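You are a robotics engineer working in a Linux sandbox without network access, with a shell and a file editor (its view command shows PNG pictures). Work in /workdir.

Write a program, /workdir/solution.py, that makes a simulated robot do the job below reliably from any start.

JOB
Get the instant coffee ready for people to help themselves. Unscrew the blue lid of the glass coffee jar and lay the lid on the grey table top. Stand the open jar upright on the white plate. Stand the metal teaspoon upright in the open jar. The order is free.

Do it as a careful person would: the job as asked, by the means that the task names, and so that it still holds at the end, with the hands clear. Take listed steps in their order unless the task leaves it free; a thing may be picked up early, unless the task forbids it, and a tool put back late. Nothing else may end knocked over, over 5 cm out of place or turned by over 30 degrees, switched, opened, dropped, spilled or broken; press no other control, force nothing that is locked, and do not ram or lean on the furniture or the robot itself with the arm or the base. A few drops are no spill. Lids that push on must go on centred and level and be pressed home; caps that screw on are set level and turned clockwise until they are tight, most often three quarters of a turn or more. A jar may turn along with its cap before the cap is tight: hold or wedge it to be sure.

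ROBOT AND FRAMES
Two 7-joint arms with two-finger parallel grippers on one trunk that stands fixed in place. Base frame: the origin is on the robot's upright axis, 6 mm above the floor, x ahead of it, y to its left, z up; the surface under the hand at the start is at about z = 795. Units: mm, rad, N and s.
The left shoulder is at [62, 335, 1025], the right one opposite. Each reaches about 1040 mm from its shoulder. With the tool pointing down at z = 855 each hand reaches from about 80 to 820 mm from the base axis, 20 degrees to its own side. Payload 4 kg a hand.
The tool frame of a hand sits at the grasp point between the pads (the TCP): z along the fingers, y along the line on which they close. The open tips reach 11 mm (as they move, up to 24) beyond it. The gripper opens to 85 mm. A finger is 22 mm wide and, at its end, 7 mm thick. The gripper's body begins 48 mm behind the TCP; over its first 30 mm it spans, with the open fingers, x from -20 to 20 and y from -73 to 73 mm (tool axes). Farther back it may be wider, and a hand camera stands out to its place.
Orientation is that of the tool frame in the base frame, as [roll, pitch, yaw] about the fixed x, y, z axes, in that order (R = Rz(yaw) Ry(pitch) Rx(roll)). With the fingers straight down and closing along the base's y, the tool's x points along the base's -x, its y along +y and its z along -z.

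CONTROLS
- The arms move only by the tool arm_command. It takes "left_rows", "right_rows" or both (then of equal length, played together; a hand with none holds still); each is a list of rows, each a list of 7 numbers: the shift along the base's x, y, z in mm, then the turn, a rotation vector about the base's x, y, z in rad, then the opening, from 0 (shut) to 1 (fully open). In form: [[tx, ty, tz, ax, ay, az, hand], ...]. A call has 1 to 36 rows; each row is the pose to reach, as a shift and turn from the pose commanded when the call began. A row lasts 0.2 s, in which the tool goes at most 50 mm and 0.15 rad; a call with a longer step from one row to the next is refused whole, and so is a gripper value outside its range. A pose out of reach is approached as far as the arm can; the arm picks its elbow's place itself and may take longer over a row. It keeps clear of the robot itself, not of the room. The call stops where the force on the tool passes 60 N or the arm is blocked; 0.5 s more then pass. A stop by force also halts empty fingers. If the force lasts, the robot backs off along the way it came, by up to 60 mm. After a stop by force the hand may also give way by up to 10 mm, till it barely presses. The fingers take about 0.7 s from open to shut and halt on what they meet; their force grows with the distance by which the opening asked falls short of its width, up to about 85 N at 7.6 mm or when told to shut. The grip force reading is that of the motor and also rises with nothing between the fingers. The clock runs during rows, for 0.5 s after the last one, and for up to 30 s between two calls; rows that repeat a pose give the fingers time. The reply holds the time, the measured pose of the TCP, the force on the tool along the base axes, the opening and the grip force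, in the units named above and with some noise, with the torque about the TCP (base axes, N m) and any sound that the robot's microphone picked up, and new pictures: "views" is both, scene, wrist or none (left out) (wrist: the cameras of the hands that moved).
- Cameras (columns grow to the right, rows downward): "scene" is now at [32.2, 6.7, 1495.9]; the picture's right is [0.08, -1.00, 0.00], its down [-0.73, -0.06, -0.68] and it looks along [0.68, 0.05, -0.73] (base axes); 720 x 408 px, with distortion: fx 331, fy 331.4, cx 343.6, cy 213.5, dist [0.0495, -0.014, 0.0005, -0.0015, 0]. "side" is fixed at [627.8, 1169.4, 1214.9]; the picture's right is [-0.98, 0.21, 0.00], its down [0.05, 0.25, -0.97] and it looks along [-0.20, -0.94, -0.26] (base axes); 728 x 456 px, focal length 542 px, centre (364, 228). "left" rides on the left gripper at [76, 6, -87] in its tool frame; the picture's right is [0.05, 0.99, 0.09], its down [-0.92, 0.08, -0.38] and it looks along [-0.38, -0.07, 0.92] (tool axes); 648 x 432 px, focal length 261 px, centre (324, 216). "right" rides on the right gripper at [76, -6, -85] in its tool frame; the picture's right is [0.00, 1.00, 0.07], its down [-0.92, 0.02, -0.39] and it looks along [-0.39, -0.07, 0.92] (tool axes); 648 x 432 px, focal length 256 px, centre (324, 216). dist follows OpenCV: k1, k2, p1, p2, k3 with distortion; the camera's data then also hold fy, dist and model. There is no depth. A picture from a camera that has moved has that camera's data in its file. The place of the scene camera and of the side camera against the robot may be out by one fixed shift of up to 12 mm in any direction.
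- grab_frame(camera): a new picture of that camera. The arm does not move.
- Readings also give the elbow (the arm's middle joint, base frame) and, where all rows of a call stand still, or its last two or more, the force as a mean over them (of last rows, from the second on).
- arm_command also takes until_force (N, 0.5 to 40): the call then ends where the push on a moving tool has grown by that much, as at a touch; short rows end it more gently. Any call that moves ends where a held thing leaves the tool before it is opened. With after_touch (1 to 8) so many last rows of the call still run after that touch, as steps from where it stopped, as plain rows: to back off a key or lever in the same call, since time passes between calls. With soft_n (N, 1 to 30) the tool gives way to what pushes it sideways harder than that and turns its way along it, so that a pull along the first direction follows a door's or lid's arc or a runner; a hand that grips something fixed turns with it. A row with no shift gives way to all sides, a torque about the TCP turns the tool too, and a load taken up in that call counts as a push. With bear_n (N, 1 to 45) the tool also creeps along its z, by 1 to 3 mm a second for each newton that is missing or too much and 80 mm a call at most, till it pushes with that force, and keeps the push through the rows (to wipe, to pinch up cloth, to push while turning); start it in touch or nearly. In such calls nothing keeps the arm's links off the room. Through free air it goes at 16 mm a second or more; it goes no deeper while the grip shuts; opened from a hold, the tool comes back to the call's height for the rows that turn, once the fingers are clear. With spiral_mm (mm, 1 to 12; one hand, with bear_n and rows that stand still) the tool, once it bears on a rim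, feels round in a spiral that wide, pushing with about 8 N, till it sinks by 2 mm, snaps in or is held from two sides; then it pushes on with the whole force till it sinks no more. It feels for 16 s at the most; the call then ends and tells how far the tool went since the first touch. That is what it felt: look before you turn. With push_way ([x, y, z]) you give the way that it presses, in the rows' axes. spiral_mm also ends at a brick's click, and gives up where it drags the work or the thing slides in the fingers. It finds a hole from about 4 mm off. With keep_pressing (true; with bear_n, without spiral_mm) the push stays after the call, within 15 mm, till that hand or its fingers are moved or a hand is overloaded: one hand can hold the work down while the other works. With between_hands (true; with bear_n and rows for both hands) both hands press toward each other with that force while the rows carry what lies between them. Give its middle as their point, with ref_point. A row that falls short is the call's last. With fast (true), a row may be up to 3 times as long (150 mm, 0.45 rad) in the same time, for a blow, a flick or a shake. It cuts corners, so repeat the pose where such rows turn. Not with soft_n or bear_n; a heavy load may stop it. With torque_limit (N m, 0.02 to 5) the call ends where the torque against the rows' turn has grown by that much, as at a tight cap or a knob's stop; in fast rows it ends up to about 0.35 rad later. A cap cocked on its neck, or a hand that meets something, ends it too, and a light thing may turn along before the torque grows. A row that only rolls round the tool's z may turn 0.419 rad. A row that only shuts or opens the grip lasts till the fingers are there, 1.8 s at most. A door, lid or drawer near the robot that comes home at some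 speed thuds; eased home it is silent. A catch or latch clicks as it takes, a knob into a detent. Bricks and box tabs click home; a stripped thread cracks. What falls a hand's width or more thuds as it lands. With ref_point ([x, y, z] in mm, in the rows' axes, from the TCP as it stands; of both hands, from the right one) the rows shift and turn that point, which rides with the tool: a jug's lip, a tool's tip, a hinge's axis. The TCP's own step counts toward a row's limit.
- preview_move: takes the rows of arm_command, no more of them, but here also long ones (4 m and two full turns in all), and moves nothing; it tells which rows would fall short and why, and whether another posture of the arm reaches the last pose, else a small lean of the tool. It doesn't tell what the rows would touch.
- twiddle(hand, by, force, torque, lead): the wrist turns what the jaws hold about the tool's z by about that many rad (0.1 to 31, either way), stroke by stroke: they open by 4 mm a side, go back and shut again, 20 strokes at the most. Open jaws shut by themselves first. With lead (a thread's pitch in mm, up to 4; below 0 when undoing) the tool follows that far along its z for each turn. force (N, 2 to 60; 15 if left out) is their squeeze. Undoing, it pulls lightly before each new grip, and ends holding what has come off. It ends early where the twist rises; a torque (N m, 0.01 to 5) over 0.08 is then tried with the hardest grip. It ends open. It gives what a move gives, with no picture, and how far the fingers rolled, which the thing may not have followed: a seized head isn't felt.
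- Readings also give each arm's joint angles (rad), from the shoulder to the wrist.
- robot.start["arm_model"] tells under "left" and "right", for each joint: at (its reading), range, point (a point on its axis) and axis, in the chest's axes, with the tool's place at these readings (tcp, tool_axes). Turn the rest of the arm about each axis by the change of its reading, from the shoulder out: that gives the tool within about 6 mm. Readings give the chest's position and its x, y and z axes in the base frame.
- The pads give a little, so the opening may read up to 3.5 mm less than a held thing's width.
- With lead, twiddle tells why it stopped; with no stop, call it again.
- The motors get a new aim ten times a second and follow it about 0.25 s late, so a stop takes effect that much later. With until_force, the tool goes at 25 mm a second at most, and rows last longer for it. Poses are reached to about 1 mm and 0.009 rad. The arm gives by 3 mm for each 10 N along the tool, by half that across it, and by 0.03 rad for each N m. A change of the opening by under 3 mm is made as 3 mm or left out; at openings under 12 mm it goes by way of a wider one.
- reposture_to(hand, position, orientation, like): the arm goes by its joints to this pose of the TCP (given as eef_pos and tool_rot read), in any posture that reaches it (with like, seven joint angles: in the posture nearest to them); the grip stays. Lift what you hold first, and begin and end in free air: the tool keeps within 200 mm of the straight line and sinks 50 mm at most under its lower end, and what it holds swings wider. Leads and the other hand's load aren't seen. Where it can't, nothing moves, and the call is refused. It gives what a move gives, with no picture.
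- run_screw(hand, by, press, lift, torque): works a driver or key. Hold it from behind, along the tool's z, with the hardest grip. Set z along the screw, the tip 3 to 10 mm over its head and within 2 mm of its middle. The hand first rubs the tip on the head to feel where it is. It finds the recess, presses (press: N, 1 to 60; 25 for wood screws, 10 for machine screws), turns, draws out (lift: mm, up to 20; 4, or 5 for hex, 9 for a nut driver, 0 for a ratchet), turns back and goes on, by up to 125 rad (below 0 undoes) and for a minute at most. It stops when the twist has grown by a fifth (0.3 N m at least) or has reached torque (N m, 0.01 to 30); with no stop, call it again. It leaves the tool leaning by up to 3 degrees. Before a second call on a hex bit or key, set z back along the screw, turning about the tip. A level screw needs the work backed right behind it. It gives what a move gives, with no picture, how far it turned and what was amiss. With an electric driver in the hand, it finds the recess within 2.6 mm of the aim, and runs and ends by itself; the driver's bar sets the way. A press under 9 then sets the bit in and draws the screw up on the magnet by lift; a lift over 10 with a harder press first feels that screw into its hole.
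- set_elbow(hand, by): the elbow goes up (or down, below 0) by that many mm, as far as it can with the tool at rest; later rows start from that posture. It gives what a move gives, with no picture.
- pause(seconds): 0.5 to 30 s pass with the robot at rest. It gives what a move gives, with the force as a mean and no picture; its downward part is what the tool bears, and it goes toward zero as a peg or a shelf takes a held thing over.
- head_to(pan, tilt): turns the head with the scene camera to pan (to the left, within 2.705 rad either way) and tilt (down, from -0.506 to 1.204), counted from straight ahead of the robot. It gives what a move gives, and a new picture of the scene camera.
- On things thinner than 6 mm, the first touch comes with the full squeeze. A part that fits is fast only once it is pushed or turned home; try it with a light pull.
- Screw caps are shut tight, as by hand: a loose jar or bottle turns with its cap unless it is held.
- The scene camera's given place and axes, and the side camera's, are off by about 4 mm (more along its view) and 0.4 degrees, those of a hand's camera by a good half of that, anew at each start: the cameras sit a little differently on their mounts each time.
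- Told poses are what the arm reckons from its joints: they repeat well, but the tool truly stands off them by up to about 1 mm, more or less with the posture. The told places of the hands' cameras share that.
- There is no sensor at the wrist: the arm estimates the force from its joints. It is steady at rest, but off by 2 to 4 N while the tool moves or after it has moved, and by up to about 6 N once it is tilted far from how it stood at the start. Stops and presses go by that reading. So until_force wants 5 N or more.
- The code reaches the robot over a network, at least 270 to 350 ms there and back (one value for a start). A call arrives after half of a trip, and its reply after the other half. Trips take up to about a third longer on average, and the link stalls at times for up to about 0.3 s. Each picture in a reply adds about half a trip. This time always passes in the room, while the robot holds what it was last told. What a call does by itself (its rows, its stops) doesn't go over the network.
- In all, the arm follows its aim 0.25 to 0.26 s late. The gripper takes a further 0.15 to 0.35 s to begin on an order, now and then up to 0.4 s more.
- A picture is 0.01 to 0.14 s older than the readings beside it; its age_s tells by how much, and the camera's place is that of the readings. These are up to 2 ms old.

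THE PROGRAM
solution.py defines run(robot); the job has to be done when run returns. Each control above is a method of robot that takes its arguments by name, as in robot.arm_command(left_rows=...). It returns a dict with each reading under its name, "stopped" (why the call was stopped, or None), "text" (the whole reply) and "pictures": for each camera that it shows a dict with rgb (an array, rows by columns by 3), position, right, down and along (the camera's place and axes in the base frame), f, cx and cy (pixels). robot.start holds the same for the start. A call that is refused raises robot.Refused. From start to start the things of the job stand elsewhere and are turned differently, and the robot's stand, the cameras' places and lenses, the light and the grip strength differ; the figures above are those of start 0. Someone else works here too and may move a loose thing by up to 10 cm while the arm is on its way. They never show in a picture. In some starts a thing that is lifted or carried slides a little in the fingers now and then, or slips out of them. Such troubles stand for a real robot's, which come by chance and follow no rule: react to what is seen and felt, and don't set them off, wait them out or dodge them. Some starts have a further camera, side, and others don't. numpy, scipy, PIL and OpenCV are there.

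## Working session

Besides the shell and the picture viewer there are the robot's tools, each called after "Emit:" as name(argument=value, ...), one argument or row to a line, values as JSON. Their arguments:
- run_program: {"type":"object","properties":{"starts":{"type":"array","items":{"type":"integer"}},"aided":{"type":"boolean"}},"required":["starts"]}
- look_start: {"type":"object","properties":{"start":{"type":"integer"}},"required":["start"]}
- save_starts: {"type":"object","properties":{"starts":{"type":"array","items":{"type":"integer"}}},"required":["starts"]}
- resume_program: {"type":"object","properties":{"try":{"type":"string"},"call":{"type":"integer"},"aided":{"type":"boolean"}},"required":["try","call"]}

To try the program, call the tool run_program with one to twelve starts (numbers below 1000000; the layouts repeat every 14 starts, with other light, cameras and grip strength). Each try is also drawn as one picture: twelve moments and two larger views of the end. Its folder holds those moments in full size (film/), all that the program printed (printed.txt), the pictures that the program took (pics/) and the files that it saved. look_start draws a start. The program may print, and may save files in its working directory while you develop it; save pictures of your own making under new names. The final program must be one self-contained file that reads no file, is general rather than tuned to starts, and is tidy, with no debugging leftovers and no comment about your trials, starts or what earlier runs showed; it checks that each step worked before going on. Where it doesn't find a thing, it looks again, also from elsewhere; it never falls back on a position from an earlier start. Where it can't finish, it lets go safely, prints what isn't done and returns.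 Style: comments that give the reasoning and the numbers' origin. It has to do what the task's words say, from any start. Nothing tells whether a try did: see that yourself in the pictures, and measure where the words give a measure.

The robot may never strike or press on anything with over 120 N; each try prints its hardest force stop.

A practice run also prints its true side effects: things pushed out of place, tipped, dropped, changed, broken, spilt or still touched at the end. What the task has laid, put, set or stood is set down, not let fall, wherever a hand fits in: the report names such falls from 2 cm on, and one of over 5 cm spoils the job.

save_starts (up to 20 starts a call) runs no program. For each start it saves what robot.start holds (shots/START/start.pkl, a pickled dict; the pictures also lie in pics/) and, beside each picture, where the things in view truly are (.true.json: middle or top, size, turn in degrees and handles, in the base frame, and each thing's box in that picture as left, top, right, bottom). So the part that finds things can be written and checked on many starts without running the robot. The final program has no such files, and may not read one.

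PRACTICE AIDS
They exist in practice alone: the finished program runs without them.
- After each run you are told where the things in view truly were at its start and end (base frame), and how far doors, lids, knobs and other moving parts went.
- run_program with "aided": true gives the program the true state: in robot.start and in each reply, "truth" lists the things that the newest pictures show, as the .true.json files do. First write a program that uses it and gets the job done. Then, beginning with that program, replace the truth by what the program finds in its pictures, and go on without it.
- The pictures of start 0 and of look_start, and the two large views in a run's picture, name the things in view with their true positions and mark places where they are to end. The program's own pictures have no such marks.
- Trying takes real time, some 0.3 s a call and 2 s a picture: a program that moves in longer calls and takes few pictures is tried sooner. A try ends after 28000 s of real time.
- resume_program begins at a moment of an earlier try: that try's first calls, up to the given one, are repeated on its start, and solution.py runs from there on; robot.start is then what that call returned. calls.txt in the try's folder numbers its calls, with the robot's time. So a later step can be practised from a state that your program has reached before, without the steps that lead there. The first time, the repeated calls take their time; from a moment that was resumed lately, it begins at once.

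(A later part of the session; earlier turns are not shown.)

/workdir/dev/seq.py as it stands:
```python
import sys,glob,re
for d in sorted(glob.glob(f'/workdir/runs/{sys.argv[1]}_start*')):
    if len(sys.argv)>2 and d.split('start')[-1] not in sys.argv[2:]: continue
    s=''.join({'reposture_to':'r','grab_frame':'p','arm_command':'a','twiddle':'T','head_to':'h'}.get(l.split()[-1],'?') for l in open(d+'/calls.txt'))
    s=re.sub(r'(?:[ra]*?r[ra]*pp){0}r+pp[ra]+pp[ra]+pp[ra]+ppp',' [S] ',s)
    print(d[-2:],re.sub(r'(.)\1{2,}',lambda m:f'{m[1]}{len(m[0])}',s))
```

View /tmp/a.png

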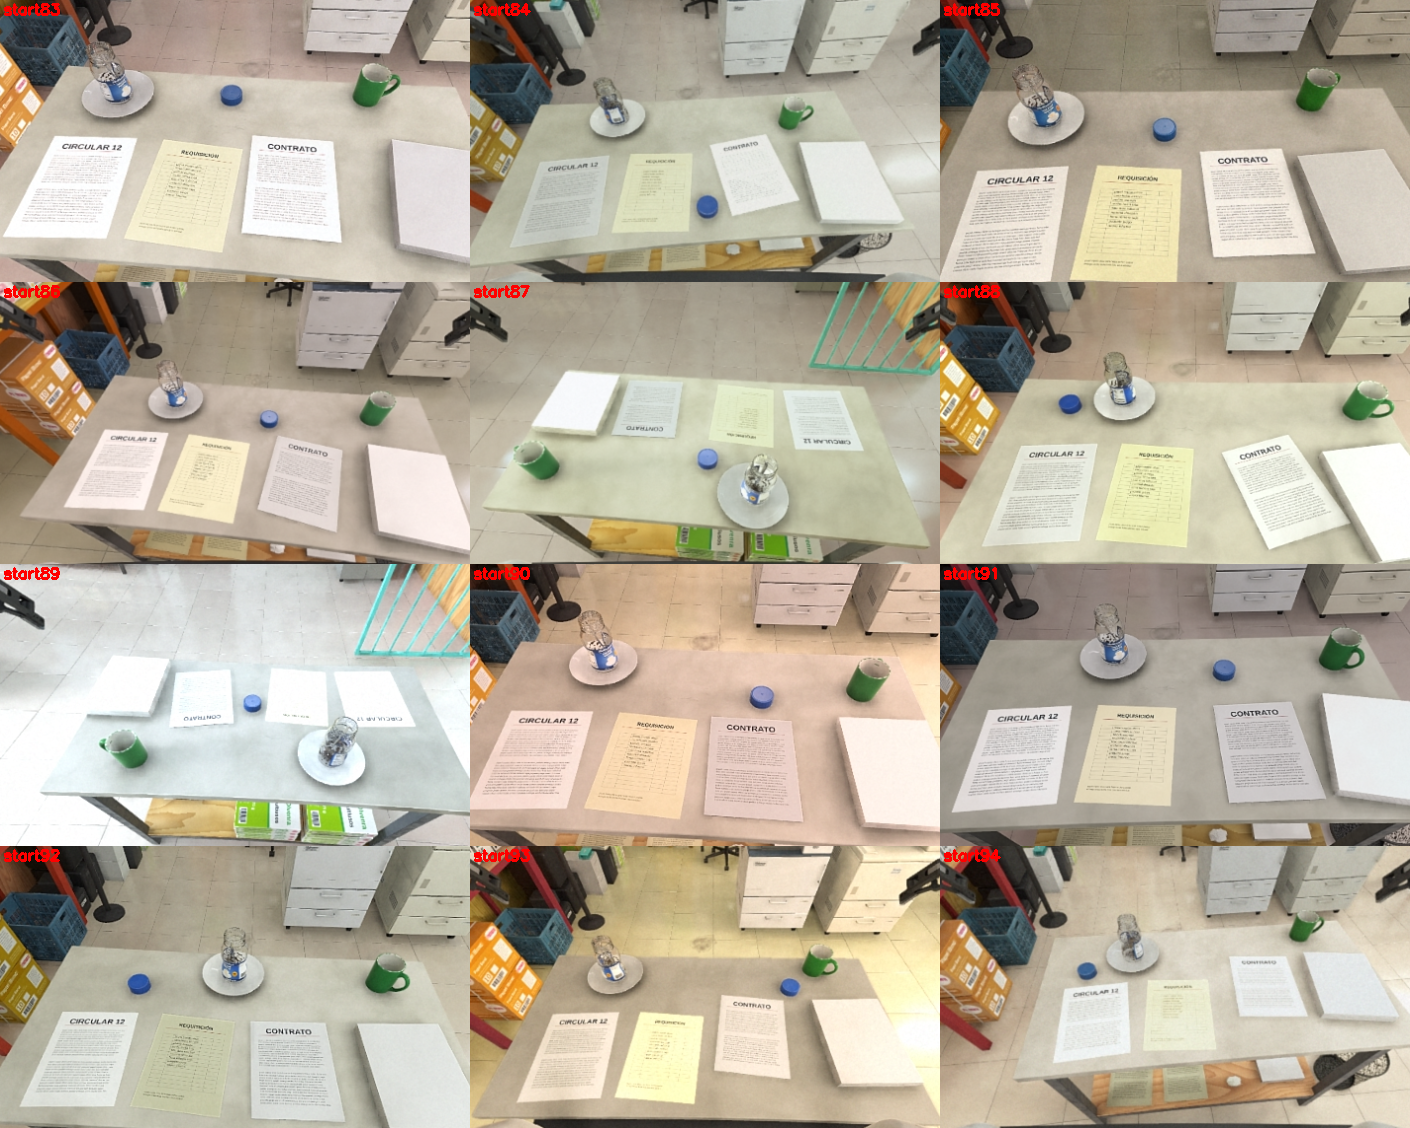

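Emit:
run_program(
  starts=[95,96,97,98,99,100,101,102,103,104,105,106],
)

```text
start 95: the program ran to its end; ended at 385 s after 139 calls; force stops 0; side effects: none; picture: runs/050_start95/film.png
truly, at the start (base frame, mm): coffee jar middle [713.0, 47.0, 878.0], turned -147.0 degrees; sorting table top top [492.0, 92.0, 796.0], turned -85.0 degrees; side plate middle [627.0, 460.0, 806.0], turned -12.0 degrees; teaspoon middle [762.0, -126.0, 803.0], turned -53.0 degrees; requisition form middle [361.0, 210.0, 797.0], its own corners [[219.0, 315.0, 797.0], [224.0, 99.0, 797.0], [503.0, 106.0, 797.0], [498.0, 322.0, 797.0]], 100% lying open; original contract middle [494.0, -38.0, 798.0], turned -79.0 degrees; lid middle [713.0, 47.0, 950.0], turned -128.0 degrees; blank paper block middle [515.0, -310.0, 811.0], turned -78.0 degrees; circular middle [335.0, 479.0, 797.0], its own corners [[182.0, 566.0, 797.0], [213.0, 352.0, 797.0], [489.0, 393.0, 797.0], [458.0, 606.0, 797.0]], 100% lying open
truly, at the end (base frame, mm): coffee jar middle [630.0, 457.0, 884.0], turned -115.0 degrees; sorting table top top [492.0, 92.0, 796.0], turned -85.0 degrees; side plate middle [627.0, 460.0, 806.0], turned -12.0 degrees; teaspoon middle [628.0, 453.0, 889.0], turned -44.0 degrees; blank paper block middle [515.0, -310.0, 811.0], turned -78.0 degrees; circular middle [335.0, 479.0, 797.0], its own corners [[182.0, 566.0, 797.0], [213.0, 352.0, 797.0], [489.0, 393.0, 797.0], [458.0, 606.0, 797.0]], 100% lying open
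Done: the lid lies on the table, and the jar stands on the plate with the spoon in it.

start 96: the program ran to its end; ended at 471 s after 162 calls; force stops 0; side effects: none; picture: runs/050_start96/film.png
truly, at the start (base frame, mm): coffee jar middle [724.0, -82.0, 877.0], turned -116.0 degrees; sorting table top top [610.0, -96.0, 796.0], turned -97.0 degrees; side plate middle [804.0, 267.0, 806.0], turned 74.0 degrees; teaspoon middle [770.0, -281.0, 803.0], turned 128.0 degrees; original contract middle [508.0, -266.0, 798.0], turned -118.0 degrees; requisition form middle [507.0, 47.0, 796.0], its own corners [[391.0, 180.0, 796.0], [349.0, -32.0, 796.0], [623.0, -85.0, 796.0], [665.0, 127.0, 796.0]], 100% lying open; lid middle [724.0, -82.0, 950.0], turned -72.0 degrees
truly, at the end (base frame, mm): coffee jar middle [806.0, 267.0, 883.0], turned -89.0 degrees; sorting table top top [610.0, -96.0, 796.0], turned -97.0 degrees; side plate middle [804.0, 267.0, 806.0], turned 74.0 degrees; teaspoon middle [807.0, 269.0, 888.0], turned -64.0 degrees; blank paper block middle [418.0, -545.0, 811.0], turned -98.0 degrees; circular middle [540.0, 315.0, 796.0], its own corners [[408.0, 433.0, 796.0], [393.0, 217.0, 796.0], [672.0, 198.0, 796.0], [687.0, 413.0, 796.0]], 100% lying open; original contract middle [508.0, -266.0, 798.0], turned -118.0 degrees; mug middle [713.0, -593.0, 843.0], turned -46.0 degrees; lid middle [695.0, -347.0, 809.0], turned -42.0 degrees
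Setback: the jar is not where it was
Done: the lid lies on the table, and the jar stands on the plate with the spoon in it.

start 97: the program ran to its end; ended at 402 s after 143 calls; force stops 0; side effects: none; picture: runs/050_start97/film.png
truly, at the start (base frame, mm): coffee jar middle [684.0, -80.0, 883.0], turned -60.0 degrees; sorting table top top [513.0, 0.0, 801.0], turned -94.0 degrees; side plate middle [717.0, 375.0, 811.0], turned 169.0 degrees; teaspoon middle [603.0, -205.0, 808.0], turned 82.0 degrees; lid middle [684.0, -80.0, 955.0], turned -46.0 degrees; original contract middle [422.0, -108.0, 803.0], turned -95.0 degrees; requisition form middle [404.0, 139.0, 802.0], its own corners [[282.0, 266.0, 802.0], [250.0, 53.0, 802.0], [526.0, 12.0, 802.0], [558.0, 225.0, 802.0]], 100% lying open; blank paper block middle [380.0, -446.0, 816.0], turned -101.0 degrees
truly, at the end (base frame, mm): coffee jar middle [717.0, 374.0, 889.0], turned -33.0 degrees; sorting table top top [513.0, 0.0, 801.0], turned -94.0 degrees; side plate middle [717.0, 375.0, 811.0], turned 169.0 degrees; teaspoon middle [720.0, 371.0, 890.0], turned -108.0 degrees; blank paper block middle [380.0, -446.0, 816.0], turned -101.0 degrees; circular middle [425.0, 408.0, 802.0], its own corners [[288.0, 520.0, 802.0], [283.0, 304.0, 802.0], [562.0, 297.0, 802.0], [567.0, 512.0, 802.0]], 100% lying open; mug middle [717.0, -366.0, 849.0], turned -90.0 degrees
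Done: the lid lies on the table, and the jar stands on the plate with the spoon in it.

start 98: the program ran to its end; ended at 518 s after 194 calls; force stops 0; side effects: none; picture: runs/050_start98/film.png
truly, at the start (base frame, mm): coffee jar middle [738.0, 64.0, 876.0], turned -178.0 degrees; sorting table top top [524.0, 60.0, 795.0], turned -85.0 degrees; side plate middle [694.0, 361.0, 804.0], turned 163.0 degrees; teaspoon middle [661.0, -61.0, 802.0], turned 92.0 degrees; original contract middle [461.0, -126.0, 796.0], turned -76.0 degrees; requisition form middle [394.0, 180.0, 795.0], its own corners [[253.0, 287.0, 795.0], [255.0, 71.0, 795.0], [534.0, 74.0, 795.0], [532.0, 290.0, 795.0]], 100% lying open
truly, at the end (base frame, mm): coffee jar middle [697.0, 359.0, 882.0], turned -161.0 degrees; sorting table top top [524.0, 60.0, 795.0], turned -85.0 degrees; side plate middle [694.0, 361.0, 804.0], turned 163.0 degrees; teaspoon middle [694.0, 355.0, 883.0], turned -80.0 degrees; blank paper block middle [422.0, -409.0, 809.0], turned -89.0 degrees; circular middle [372.0, 449.0, 795.0], its own corners [[220.0, 538.0, 795.0], [248.0, 324.0, 795.0], [525.0, 361.0, 795.0], [496.0, 575.0, 795.0]], 100% lying open; mug middle [681.0, -306.0, 842.0], turned -92.0 degrees
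Setback: the jar is not where it was
Setback: the fingers missed the spoon
Done: the lid lies on the table, and the jar stands on the plate with the spoon in it.

start 99: the program ran to its end; ended at 456 s after 169 calls; force stops 0; side effects: none; picture: runs/050_start99/film.png
truly, at the start (base frame, mm): coffee jar middle [573.0, 147.0, 885.0], turned -58.0 degrees; sorting table top top [462.0, -41.0, 803.0], turned -89.0 degrees; side plate middle [636.0, 339.0, 813.0], turned 102.0 degrees; teaspoon middle [623.0, -104.0, 810.0], turned -3.0 degrees; lid middle [572.0, 147.0, 957.0], turned -58.0 degrees; original contract middle [393.0, -192.0, 805.0], turned -87.0 degrees; requisition form middle [340.0, 88.0, 803.0], its own corners [[207.0, 203.0, 803.0], [195.0, -12.0, 804.0], [473.0, -28.0, 803.0], [486.0, 187.0, 803.0]], 100% lying open
truly, at the end (base frame, mm): coffee jar middle [631.0, 347.0, 891.0], turned -39.0 degrees; sorting table top top [462.0, -41.0, 803.0], turned -89.0 degrees; side plate middle [636.0, 339.0, 813.0], turned 102.0 degrees; teaspoon middle [632.0, 341.0, 892.0], turned -92.0 degrees; blank paper block middle [366.0, -436.0, 818.0], turned -84.0 degrees; mug middle [715.0, -423.0, 851.0], turned -64.0 degrees; circular middle [337.0, 358.0, 803.0], its own corners [[191.0, 456.0, 803.0], [205.0, 241.0, 803.0], [483.0, 259.0, 803.0], [470.0, 474.0, 803.0]], 100% lying open
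Setback: stopped in row 5 (right hand): the held thing left the tool; the commanded pose is now the measured one
Done: the lid lies on the table, and the jar stands on the plate with the spoon in it.

start 100: the program ran to its end; ended at 389 s after 135 calls; force stops 0; side effects: none; picture: runs/050_start100/film.png
truly, at the start (base frame, mm): coffee jar middle [643.0, 52.0, 889.0], turned -67.0 degrees; sorting table top top [502.0, -31.0, 808.0], turned -96.0 degrees; side plate middle [709.0, 257.0, 818.0], turned 179.0 degrees; teaspoon middle [728.0, -281.0, 815.0], turned 107.0 degrees; original contract middle [384.0, -181.0, 810.0], turned -106.0 degrees; lid middle [643.0, 52.0, 961.0], turned -67.0 degrees; requisition form middle [397.0, 111.0, 808.0], its own corners [[279.0, 242.0, 808.0], [241.0, 30.0, 808.0], [515.0, -20.0, 808.0], [554.0, 193.0, 808.0]], 100% lying open
truly, at the end (base frame, mm): coffee jar middle [710.0, 256.0, 896.0], turned -49.0 degrees; sorting table top top [502.0, -31.0, 808.0], turned -96.0 degrees; side plate middle [709.0, 257.0, 818.0], turned 179.0 degrees; teaspoon middle [711.0, 248.0, 899.0], turned -66.0 degrees; mug middle [643.0, -465.0, 855.0], turned -37.0 degrees; circular middle [426.0, 380.0, 808.0], its own corners [[293.0, 495.0, 808.0], [281.0, 280.0, 808.0], [560.0, 264.0, 808.0], [572.0, 480.0, 808.0]], 100% lying open; blank paper block middle [335.0, -474.0, 823.0], turned -101.0 degrees
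Done: the lid lies on the table, and the jar stands on the plate with the spoon in it.

start 101: the program ran to its end; ended at 359 s after 134 calls; force stops 0; side effects: none; picture: runs/050_start101/film.png
truly, at the start (base frame, mm): coffee jar middle [490.0, 115.0, 883.0], turned 179.0 degrees; sorting table top top [542.0, -1.0, 801.0], turned 85.0 degrees; side plate middle [325.0, -136.0, 811.0], turned -96.0 degrees; teaspoon middle [304.0, 31.0, 808.0], turned 53.0 degrees; lid middle [490.0, 115.0, 955.0], turned -124.0 degrees; mug middle [421.0, 503.0, 849.0], turned 65.0 degrees
truly, at the end (base frame, mm): coffee jar middle [328.0, -131.0, 889.0], turned -153.0 degrees; sorting table top top [542.0, -1.0, 801.0], turned 85.0 degrees; side plate middle [325.0, -136.0, 811.0], turned -96.0 degrees; teaspoon middle [328.0, -130.0, 895.0], turned 129.0 degrees; mug middle [421.0, 503.0, 849.0], turned 65.0 degrees; circular middle [627.0, -410.0, 801.0], its own corners [[763.0, -523.0, 801.0], [770.0, -307.0, 801.0], [491.0, -297.0, 801.0], [484.0, -513.0, 801.0]], 100% lying open; blank paper block middle [692.0, 455.0, 816.0], turned 85.0 degrees
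Done: the lid lies on the table, and the jar stands on the plate with the spoon in it.

start 102: the program ran to its end; ended at 352 s after 133 calls; force stops 0; side effects: none; picture: runs/050_start102/film.png
truly, at the start (base frame, mm): coffee jar middle [678.0, -154.0, 889.0], turned -7.0 degrees; sorting table top top [457.0, -55.0, 808.0], turned -91.0 degrees; side plate middle [663.0, 181.0, 818.0], turned -128.0 degrees; teaspoon middle [531.0, -125.0, 815.0], turned 70.0 degrees; requisition form middle [339.0, 77.0, 808.0], its own corners [[210.0, 197.0, 808.0], [191.0, -19.0, 808.0], [469.0, -43.0, 808.0], [488.0, 172.0, 808.0]], 100% lying open; original contract middle [354.0, -268.0, 810.0], turned -72.0 degrees; circular middle [344.0, 347.0, 808.0], its own corners [[201.0, 450.0, 808.0], [208.0, 234.0, 808.0], [487.0, 244.0, 808.0], [479.0, 460.0, 808.0]], 100% lying open; lid middle [678.0, -154.0, 962.0], turned 10.0 degrees
truly, at the end (base frame, mm): coffee jar middle [662.0, 178.0, 896.0], turned -3.0 degrees; sorting table top top [457.0, -55.0, 808.0], turned -91.0 degrees; side plate middle [663.0, 181.0, 818.0], turned -128.0 degrees; teaspoon middle [663.0, 173.0, 899.0], turned -100.0 degrees; mug middle [598.0, -566.0, 855.0], turned -135.0 degrees; lid middle [600.0, 349.0, 821.0], turned -36.0 degrees; blank paper block middle [318.0, -520.0, 823.0], turned -82.0 degrees; circular middle [344.0, 347.0, 808.0], its own corners [[201.0, 450.0, 808.0], [208.0, 234.0, 808.0], [487.0, 244.0, 808.0], [479.0, 460.0, 808.0]], 100% lying open; original contract middle [354.0, -268.0, 810.0], turned -72.0 degrees
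Done: the lid lies on the table, and the jar stands on the plate with the spoon in it.

start 103: the program ran to its end; ended at 510 s after 197 calls; force stops 0; side effects: none; picture: runs/050_start103/film.png
truly, at the start (base frame, mm): coffee jar middle [436.0, 226.0, 881.0], turned 20.0 degrees; sorting table top top [597.0, -17.0, 799.0], turned 87.0 degrees; side plate middle [430.0, -225.0, 809.0], turned 99.0 degrees; teaspoon middle [413.0, 70.0, 806.0], turned 104.0 degrees; lid middle [436.0, 226.0, 954.0], turned 108.0 degrees; mug middle [433.0, 394.0, 847.0], turned 81.0 degrees; requisition form middle [710.0, -153.0, 800.0], its own corners [[836.0, -277.0, 799.0], [862.0, -62.0, 800.0], [585.0, -29.0, 799.0], [559.0, -243.0, 799.0]], 100% lying open
truly, at the end (base frame, mm): coffee jar middle [430.0, -226.0, 887.0], turned 13.0 degrees; sorting table top top [597.0, -17.0, 799.0], turned 87.0 degrees; side plate middle [430.0, -225.0, 809.0], turned 99.0 degrees; teaspoon middle [430.0, -221.0, 894.0], turned 37.0 degrees; mug middle [433.0, 394.0, 847.0], turned 81.0 degrees; circular middle [697.0, -422.0, 800.0], its own corners [[837.0, -530.0, 799.0], [836.0, -314.0, 800.0], [557.0, -315.0, 799.0], [558.0, -531.0, 799.0]], 100% lying open
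Setback: stopped in row 4 (left hand): the held thing left the tool; the commanded pose is now the measured one
Setback: the spoon has slipped out
Done: the lid lies on the table, and the jar stands on the plate with the spoon in it.

start 104: the program ran to its end; ended at 467 s after 169 calls; force stops 0; side effects: none; picture: runs/050_start104/film.png
truly, at the start (base frame, mm): coffee jar middle [743.0, -47.0, 889.0], turned -55.0 degrees; sorting table top top [529.0, 14.0, 808.0], turned -93.0 degrees; side plate middle [748.0, 311.0, 817.0], turned -140.0 degrees; teaspoon middle [665.0, -260.0, 815.0], turned -125.0 degrees; original contract middle [405.0, -110.0, 809.0], turned -94.0 degrees; requisition form middle [415.0, 150.0, 808.0], its own corners [[290.0, 274.0, 808.0], [264.0, 59.0, 808.0], [541.0, 26.0, 808.0], [567.0, 241.0, 808.0]], 100% lying open; lid middle [743.0, -47.0, 962.0], turned -2.0 degrees; blank paper block middle [386.0, -443.0, 822.0], turned -93.0 degrees
truly, at the end (base frame, mm): coffee jar middle [747.0, 309.0, 895.0], turned -38.0 degrees; sorting table top top [529.0, 14.0, 808.0], turned -93.0 degrees; side plate middle [749.0, 311.0, 817.0], turned -140.0 degrees; teaspoon middle [746.0, 303.0, 899.0], turned -51.0 degrees; mug middle [657.0, -447.0, 855.0], turned -36.0 degrees; blank paper block middle [386.0, -443.0, 822.0], turned -93.0 degrees; circular middle [429.0, 420.0, 808.0], its own corners [[289.0, 527.0, 808.0], [290.0, 311.0, 808.0], [569.0, 312.0, 808.0], [568.0, 528.0, 808.0]], 100% lying open
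Setback: the fingers missed the spoon
Done: the lid lies on the table, and the jar stands on the plate with the spoon in it.

start 105: the program ran to its end; ended at 1203 s after 438 calls; force stops 0; side effects: none; picture: runs/050_start105/film.png
truly, at the start (base frame, mm): coffee jar middle [638.0, -32.0, 882.0], turned -80.0 degrees; sorting table top top [543.0, -26.0, 800.0], turned -89.0 degrees; side plate middle [746.0, 177.0, 810.0], turned 36.0 degrees; teaspoon middle [661.0, -301.0, 807.0], turned 8.0 degrees; requisition form middle [421.0, 102.0, 800.0], its own corners [[288.0, 217.0, 800.0], [276.0, 2.0, 800.0], [555.0, -13.0, 800.0], [566.0, 203.0, 800.0]], 100% lying open; lid middle [638.0, -32.0, 954.0], turned -39.0 degrees; original contract middle [427.0, -230.0, 802.0], turned -87.0 degrees; blank paper block middle [426.0, -491.0, 815.0], turned -98.0 degrees
truly, at the end (base frame, mm): coffee jar middle [748.0, 174.0, 888.0], turned -59.0 degrees; sorting table top top [543.0, -26.0, 800.0], turned -89.0 degrees; side plate middle [746.0, 177.0, 810.0], turned 36.0 degrees; teaspoon middle [661.0, -301.0, 807.0], turned 8.0 degrees; blank paper block middle [426.0, -491.0, 815.0], turned -98.0 degrees; circular middle [417.0, 372.0, 800.0], its own corners [[270.0, 470.0, 800.0], [285.0, 255.0, 800.0], [563.0, 274.0, 800.0], [548.0, 490.0, 800.0]], 100% lying open; mug middle [712.0, -493.0, 848.0], turned -148.0 degrees
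Setback: the spoon is not where it was
Setback: the spoon was not picked up
Setback: the spoon is not where it was
Setback: the spoon is not where it was
Setback: the spoon was not picked up
Setback: the spoon is not where it was
Setback: the spoon is not where it was
Setback: the spoon is not where it was
Setback: the spoon was not picked up
Setback: the spoon is not where it was
Setback: the spoon is not where it was
Setback: the spoon was not picked up
Setback: the spoon is not where it was
Setback: the spoon was not picked up
Setback: the right arm has no clear way
Setback: the spoon is not where it was
Setback: the spoon is not where it was
Setback: the spoon was not picked up
Setback: the spoon is not where it was
Setback: the spoon is not where it was
Setback: the spoon was not picked up
Setback: the spoon is not where it was
Setback: the spoon was not picked up
Setback: the spoon is not where it was
Setback: the spoon was not picked up
Setback: the spoon is not where it was
Setback: the spoon is not where it was
Setback: the spoon was not picked up
Setback: the spoon is not where it was
Setback: the spoon is not where it was
Setback: the spoon is not where it was
Setback: the spoon was not picked up
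Setback: the spoon is not where it was
Setback: the spoon is not where it was
Setback: the spoon was not picked up
Not done: the spoon was not stood in the jar

start 106: the program ran to its end; ended at 381 s after 136 calls; force stops 0; side effects: none; picture: runs/050_start106/film.png
truly, at the start (base frame, mm): coffee jar middle [757.0, -220.0, 872.0], turned -164.0 degrees; sorting table top top [496.0, -26.0, 790.0], turned -94.0 degrees; side plate middle [691.0, -9.0, 800.0], turned -67.0 degrees; teaspoon middle [598.0, -363.0, 797.0], turned 166.0 degrees; blank paper block middle [342.0, -459.0, 805.0], turned -90.0 degrees; original contract middle [365.0, -164.0, 792.0], turned -92.0 degrees; requisition form middle [384.0, 111.0, 791.0], its own corners [[260.0, 237.0, 791.0], [231.0, 23.0, 791.0], [508.0, -14.0, 791.0], [537.0, 200.0, 791.0]], 100% lying open
truly, at the end (base frame, mm): coffee jar middle [693.0, -6.0, 878.0], turned -139.0 degrees; sorting table top top [496.0, -26.0, 790.0], turned -94.0 degrees; side plate middle [691.0, -9.0, 800.0], turned -67.0 degrees; teaspoon middle [698.0, -11.0, 879.0], turned -59.0 degrees; mug middle [637.0, -477.0, 838.0], turned -144.0 degrees; blank paper block middle [342.0, -459.0, 805.0], turned -90.0 degrees; circular middle [401.0, 381.0, 791.0], its own corners [[262.0, 490.0, 791.0], [260.0, 274.0, 791.0], [539.0, 271.0, 791.0], [541.0, 487.0, 791.0]], 100% lying open; lid middle [617.0, 288.0, 803.0], turned 167.0 degrees
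Done: the lid lies on the table, and the jar stands on the plate with the spoon in it.
```

View /workdir/runs/050_start105/film.png

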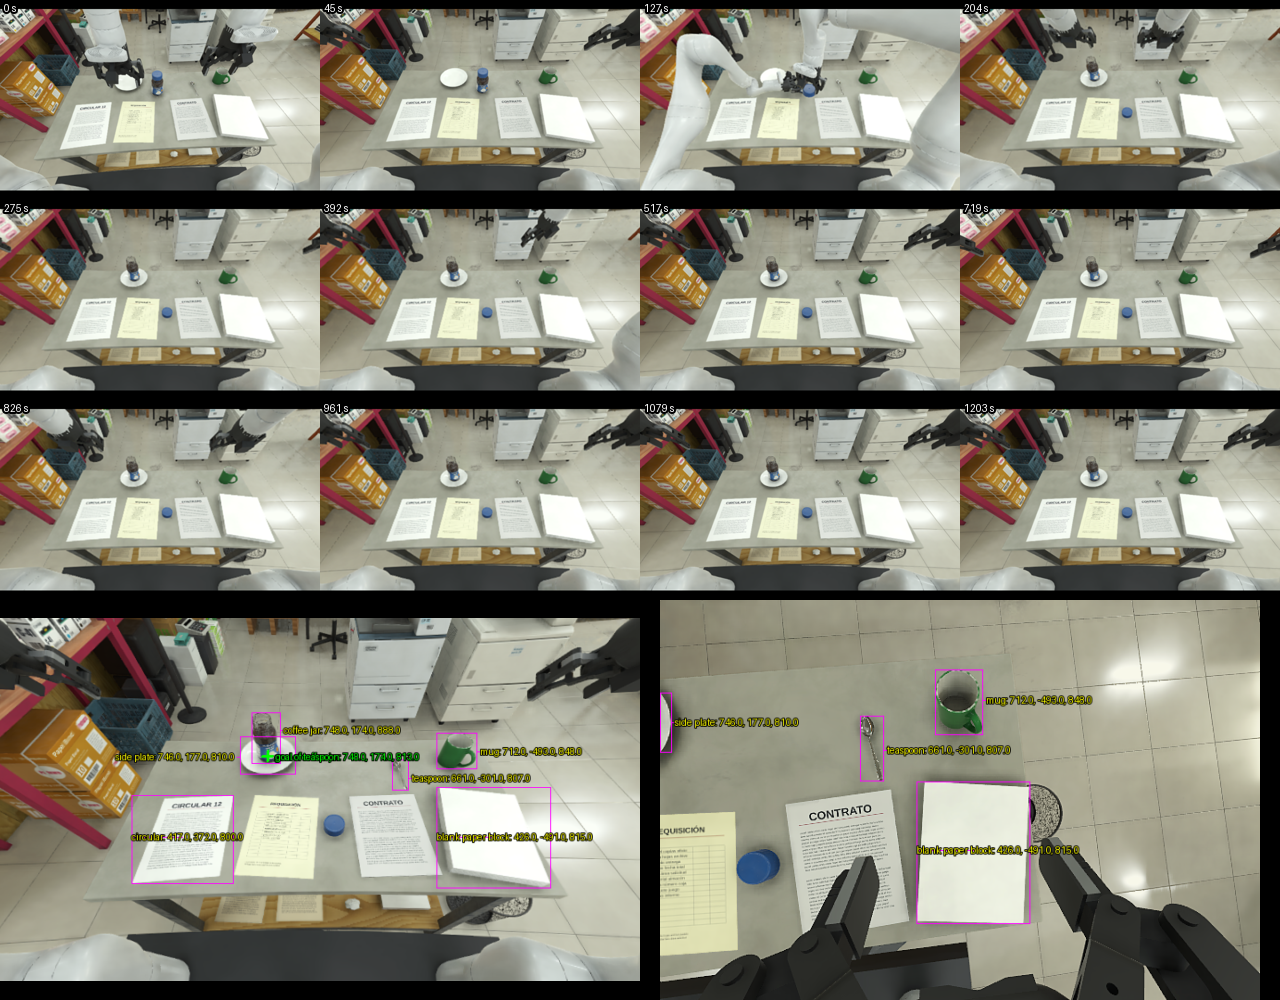

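```bash
cd /workdir && python dev/seq.py 050; ls runs/050_start105 runs/050_start105/pics | head -80; wc -l src/*; cat mk.sh fin.sh; cat dev/plain.py dev/rep.py
```

```text
00 h [S] r4papa5rpaaTa3ra7raarpa8 [S] rpa7rara5r4ppaapa6rara [S] 
01 h [S] r3papa4rparpaaTa3ra14 [S] rpa7r3ara5r4ppaapa6rara [S] 
02 h [S] r4papa4rparpaaTa3ra14 [S] rpara8ra5r4ppaapa6rara [S] 
03 h [S] r3papaarpaaTa3r3a7raarpa8 [S] rpa8ra [S] rpara7ra [S] rpa7rara5r3prprppaapa6rara [S] 
04 h [S] r3papa5rpaaTa3ra7raarrpa8 [S] rpara7ra [S] rpara6rrara5r4ppaapa6rara [S] 
05 h [S] r3papaarpaaTa3ra7raarpa8 [S] rrp [S] r5pr3p [S] r4prpr3p [S] rrpr3p [S] rrp [S] r3pr3p [S] r3prp [S] r4p [S] rrp [S] rrpr3p [S] r4pr3pr3p [S] rrpr3p [S]  [S]  [S]  [S] 
06 h [S] r4papa5rpaaTa3ra7raarpa8 [S] rpara6rara5r4ppaapa6rara [S] 
95 h [S] r3papa5rpaaTa3ra7raarrpa8 [S] rpa7rara5r5ppaapa6rrara [S] 
96 h [S] r3p [S] r3papa5rpaaTa3ra7raarrpa8 [S] rpara6rara5r4ppaapa6rara [S] 
97 h [S] r3papa5rrpaaTa5ra7rraarrpa8 [S] rpara6rara5r4ppaapa6rara [S] 
98 h [S] r3papa [S] r3papa5rpaaTa3ra7rraarrpa8 [S] rpa8ra [S] rpa7rara5r4ppaapa6rara [S] 
99 h [S] r3papa5rrpaaTa3ra7raarpa8 [S] rpara7ra [S] rpara6rara5r5ppaapa6rrara [S] 
runs/050_start105:
calls.txt
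film
film.png
pics
printed.txt
solution.py

runs/050_start105/pics:
000_left.json
000_left.png
000_right.json
000_right.png
000_scene.json
000_scene.png
000_side.json
000_side.png
001_scene.json
001_scene.png
009_left.json
009_left.png
010_right.json
010_right.png
014_left.json
014_left.png
015_right.json
015_right.png
019_left.json
019_left.png
020_right.json
020_right.png
024_left.json
024_left.png
025_right.json
025_right.png
026_scene.json
026_scene.png
032_left.json
032_left.png
034_left.json
034_left.png
040_right.json
040_right.png
064_right.json
064_right.png
083_left.json
083_left.png
084_right.json
084_right.png
088_left.json
088_left.png
089_right.json
089_right.png
092_left.json
092_left.png
093_right.json
093_right.png
097_left.json
097_left.png
098_right.json
098_right.png
099_scene.json
099_scene.png
103_right.json
103_right.png
109_left.json
109_left.png
110_right.json
110_right.png
113_left.json
113_left.png
115_right.json
115_right.png
118_left.json
118_left.png
119_right.json
119_right.png
122_left.json
122_left.png
124_right.json
  226 src/p1_geometry.py
  427 src/p2_vision.py
  226 src/p3_motion.py
  914 src/p4_job.py
 1793 total
#!/bin/sh
cd /workdir; cat src/p[0-9]*.py dev/wrap.py > solution.py; python -m py_compile solution.py
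#!/bin/sh
cd /workdir; cat src/p[0-9]*.py | grep -v '^ *note(' > solution.py; python -m py_compile solution.py; awk 'length>120{print FILENAME": "FNR": "length}' solution.py; python -m pyflakes solution.py 2>/dev/null; wc -l solution.py
# views of a try of the final build, from its pictures alone
exec(open('/workdir/dev/rep.py').read())
import json
ST=pickle.load(open('/workdir/shots/0/start.pkl','rb')); ARMS={h:Arm(ST,h) for h in SIDE}
class Plain:
    def __init__(s,name):
        s.name=name; s.F=[f for f in sorted(glob.glob(f'/workdir/runs/{name}/pics/*.png')) if not os.path.basename(f).startswith(('000','001'))]
        s.ends=[i for i,f in enumerate(s.F) if 'scene' in f]; s.mount={}; s.err={}
        for j,h in enumerate(SIDE):
            s.mount[h]=np.linalg.solve(s.campose(2+j),stand_pose(h,STANDS[1]))
            s.err[h]=camera_error([(s.pic(i),s.tool(i)) for i in range(j,8,2)])
        s.close=[i for i in range(len(s.F)) if not any(e-8<=i<=e for e in s.ends)]
    def cam(s,i): return s.F[i].split('_')[-1][:-4]
    def meta(s,i): p=json.load(open(s.F[i][:-4]+'.json')); p['position']=np.array(p['position']); return p
    def pic(s,i): return dict(s.meta(i),rgb=cv2.imread(s.F[i])[...,::-1].copy())
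    def campose(s,i): p=s.meta(i); return make_pose(p['position'],p['along'],np.array(p['right']))
    def tool(s,i): return s.campose(i)@s.mount[s.cam(i)]
    def parts(s,i):
        q=ARMS[s.cam(i)].solve(s.tool(i),any_roll=True)
        return [placed(s.tool(i),p) for p in hand_parts(85)] if q is None else ARMS[s.cam(i)].parts(q,hand_parts(85))
    def view(s,i):
        p=s.pic(i); e=next((e for e in s.ends if e-8<=i<=e),None)
        K=[i] if e is None else [e-8+2*min((i-e+8)//2,3)+j for j in(0,1)]
        return View(p,[q for k in K for q in s.parts(k) if np.linalg.norm(q.mean(0)-p['position'])>40], 0 if i==e else s.tool(i)[:3,:3]@s.err[s.cam(i)])
    def survey(s,k): V=[s.view(i) for i in range(s.ends[k]-8,s.ends[k]+1)]; return V[:-1],V[-1]
    crop=Rec.crop
# replay helpers: views of a recorded try
import pickle,glob,time,sys,os
OFFLINE=True
exec(open('/workdir/dev/off.py').read())
class Rec:
    def __init__(s,name):
        s.name=name; s.rec=pickle.load(open(f'/workdir/runs/{name}/rec.pkl','rb')); s.start=s.rec[0][2]; s.rig=Rig(s)
        s.frames=[i for i,r in enumerate(s.rec) if r[0]=='grab_frame']
        s.n=[s.cam(i) for i in s.frames].index('scene')
        for h in SIDE:
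            sh=[s.shot(i) for i in s.frames[:s.n] if s.cam(i)==h]
            s.rig.camera_error[h]=camera_error([(a,c) for a,b,c in sh])
    def cam(s,i): return s.rec[i][1]['camera']
    def state(s,i): return next(r[2] for r in s.rec[i::-1] if isinstance(r[2],dict) and 'time_s' in r[2] and 'left_eef_pos' in r[2])
    def pic(s,i):
        p=dict(s.rec[i][2]['pictures'][s.cam(i)]); p['rgb']=cv2.imdecode(np.frombuffer(p['rgb'],np.uint8),1); return p
    def grab_frame(s,camera): return {'pictures':{camera:s.pic(s.i)}}
    def shot(s,i): s.i=i; s.rig.state=s.state(i); return s.rig.shoot(s.cam(i))
    def view(s,i): return s.rig.look(s.cam(i),s.shot(i))
    def truth(s,i):
        T={}
        for r in s.rec[:i+1]:
            if isinstance(r[2],dict):
                for t in r[2].get('truth') or []: T[t['name']]=t
        return T
    def foot(s,i,name):
        t=s.truth(i)[{'jar':'coffee jar','plate':'side plate','spoon':'teaspoon'}.get(name,name)]; return np.array(t['centre'][:2]+[t['foot_top_z'][0]])
    def who(s):
        # call number -> calling functions of the next call with readings
        return {int(l.split()[0][1:]):l for l in open(f'/workdir/runs/{s.name}/log.txt') if l.startswith('#')}

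    def surveys(s):
        F=s.frames; return [F[k-s.n:k+1] for k in range(s.n,len(F)) if s.cam(F[k])=='scene']
    def crop(s,i,c,rad=110,n=300,marks=(),mask=False):
        V=s.view(i); im=s.pic(i)['rgb']; p=V.project(c)
        if not np.isfinite(p).all(): return np.zeros((n,n,3),np.uint8)
        if mask: m=np.isnan(V.grey); im[m]=im[m]//2+np.array([0,60,0],np.uint8)
        k=n/2/(rad*V.focal[0]/((c-V.origin)@V.axes[2]))
        o=cv2.warpAffine(im,np.array([[k,0,n/2-k*p[0]],[0,k,n/2-k*p[1]]]),(n,n),flags=cv2.INTER_CUBIC)
        for pts,col in marks:
            for q in (V.project(pts)-p)*k+n/2:
                if np.isfinite(q).all(): cv2.circle(o,tuple(np.round(q).astype(int)),0,col,-1)
        cv2.putText(o,f'{s.name[-7:]} {i}',(2,10),0,.35,(255,255,0)); return o
def save(rows,f='/tmp/a.png'): cv2.imwrite(f,np.vstack([np.hstack(r) for r in rows])[...,::-1])
```

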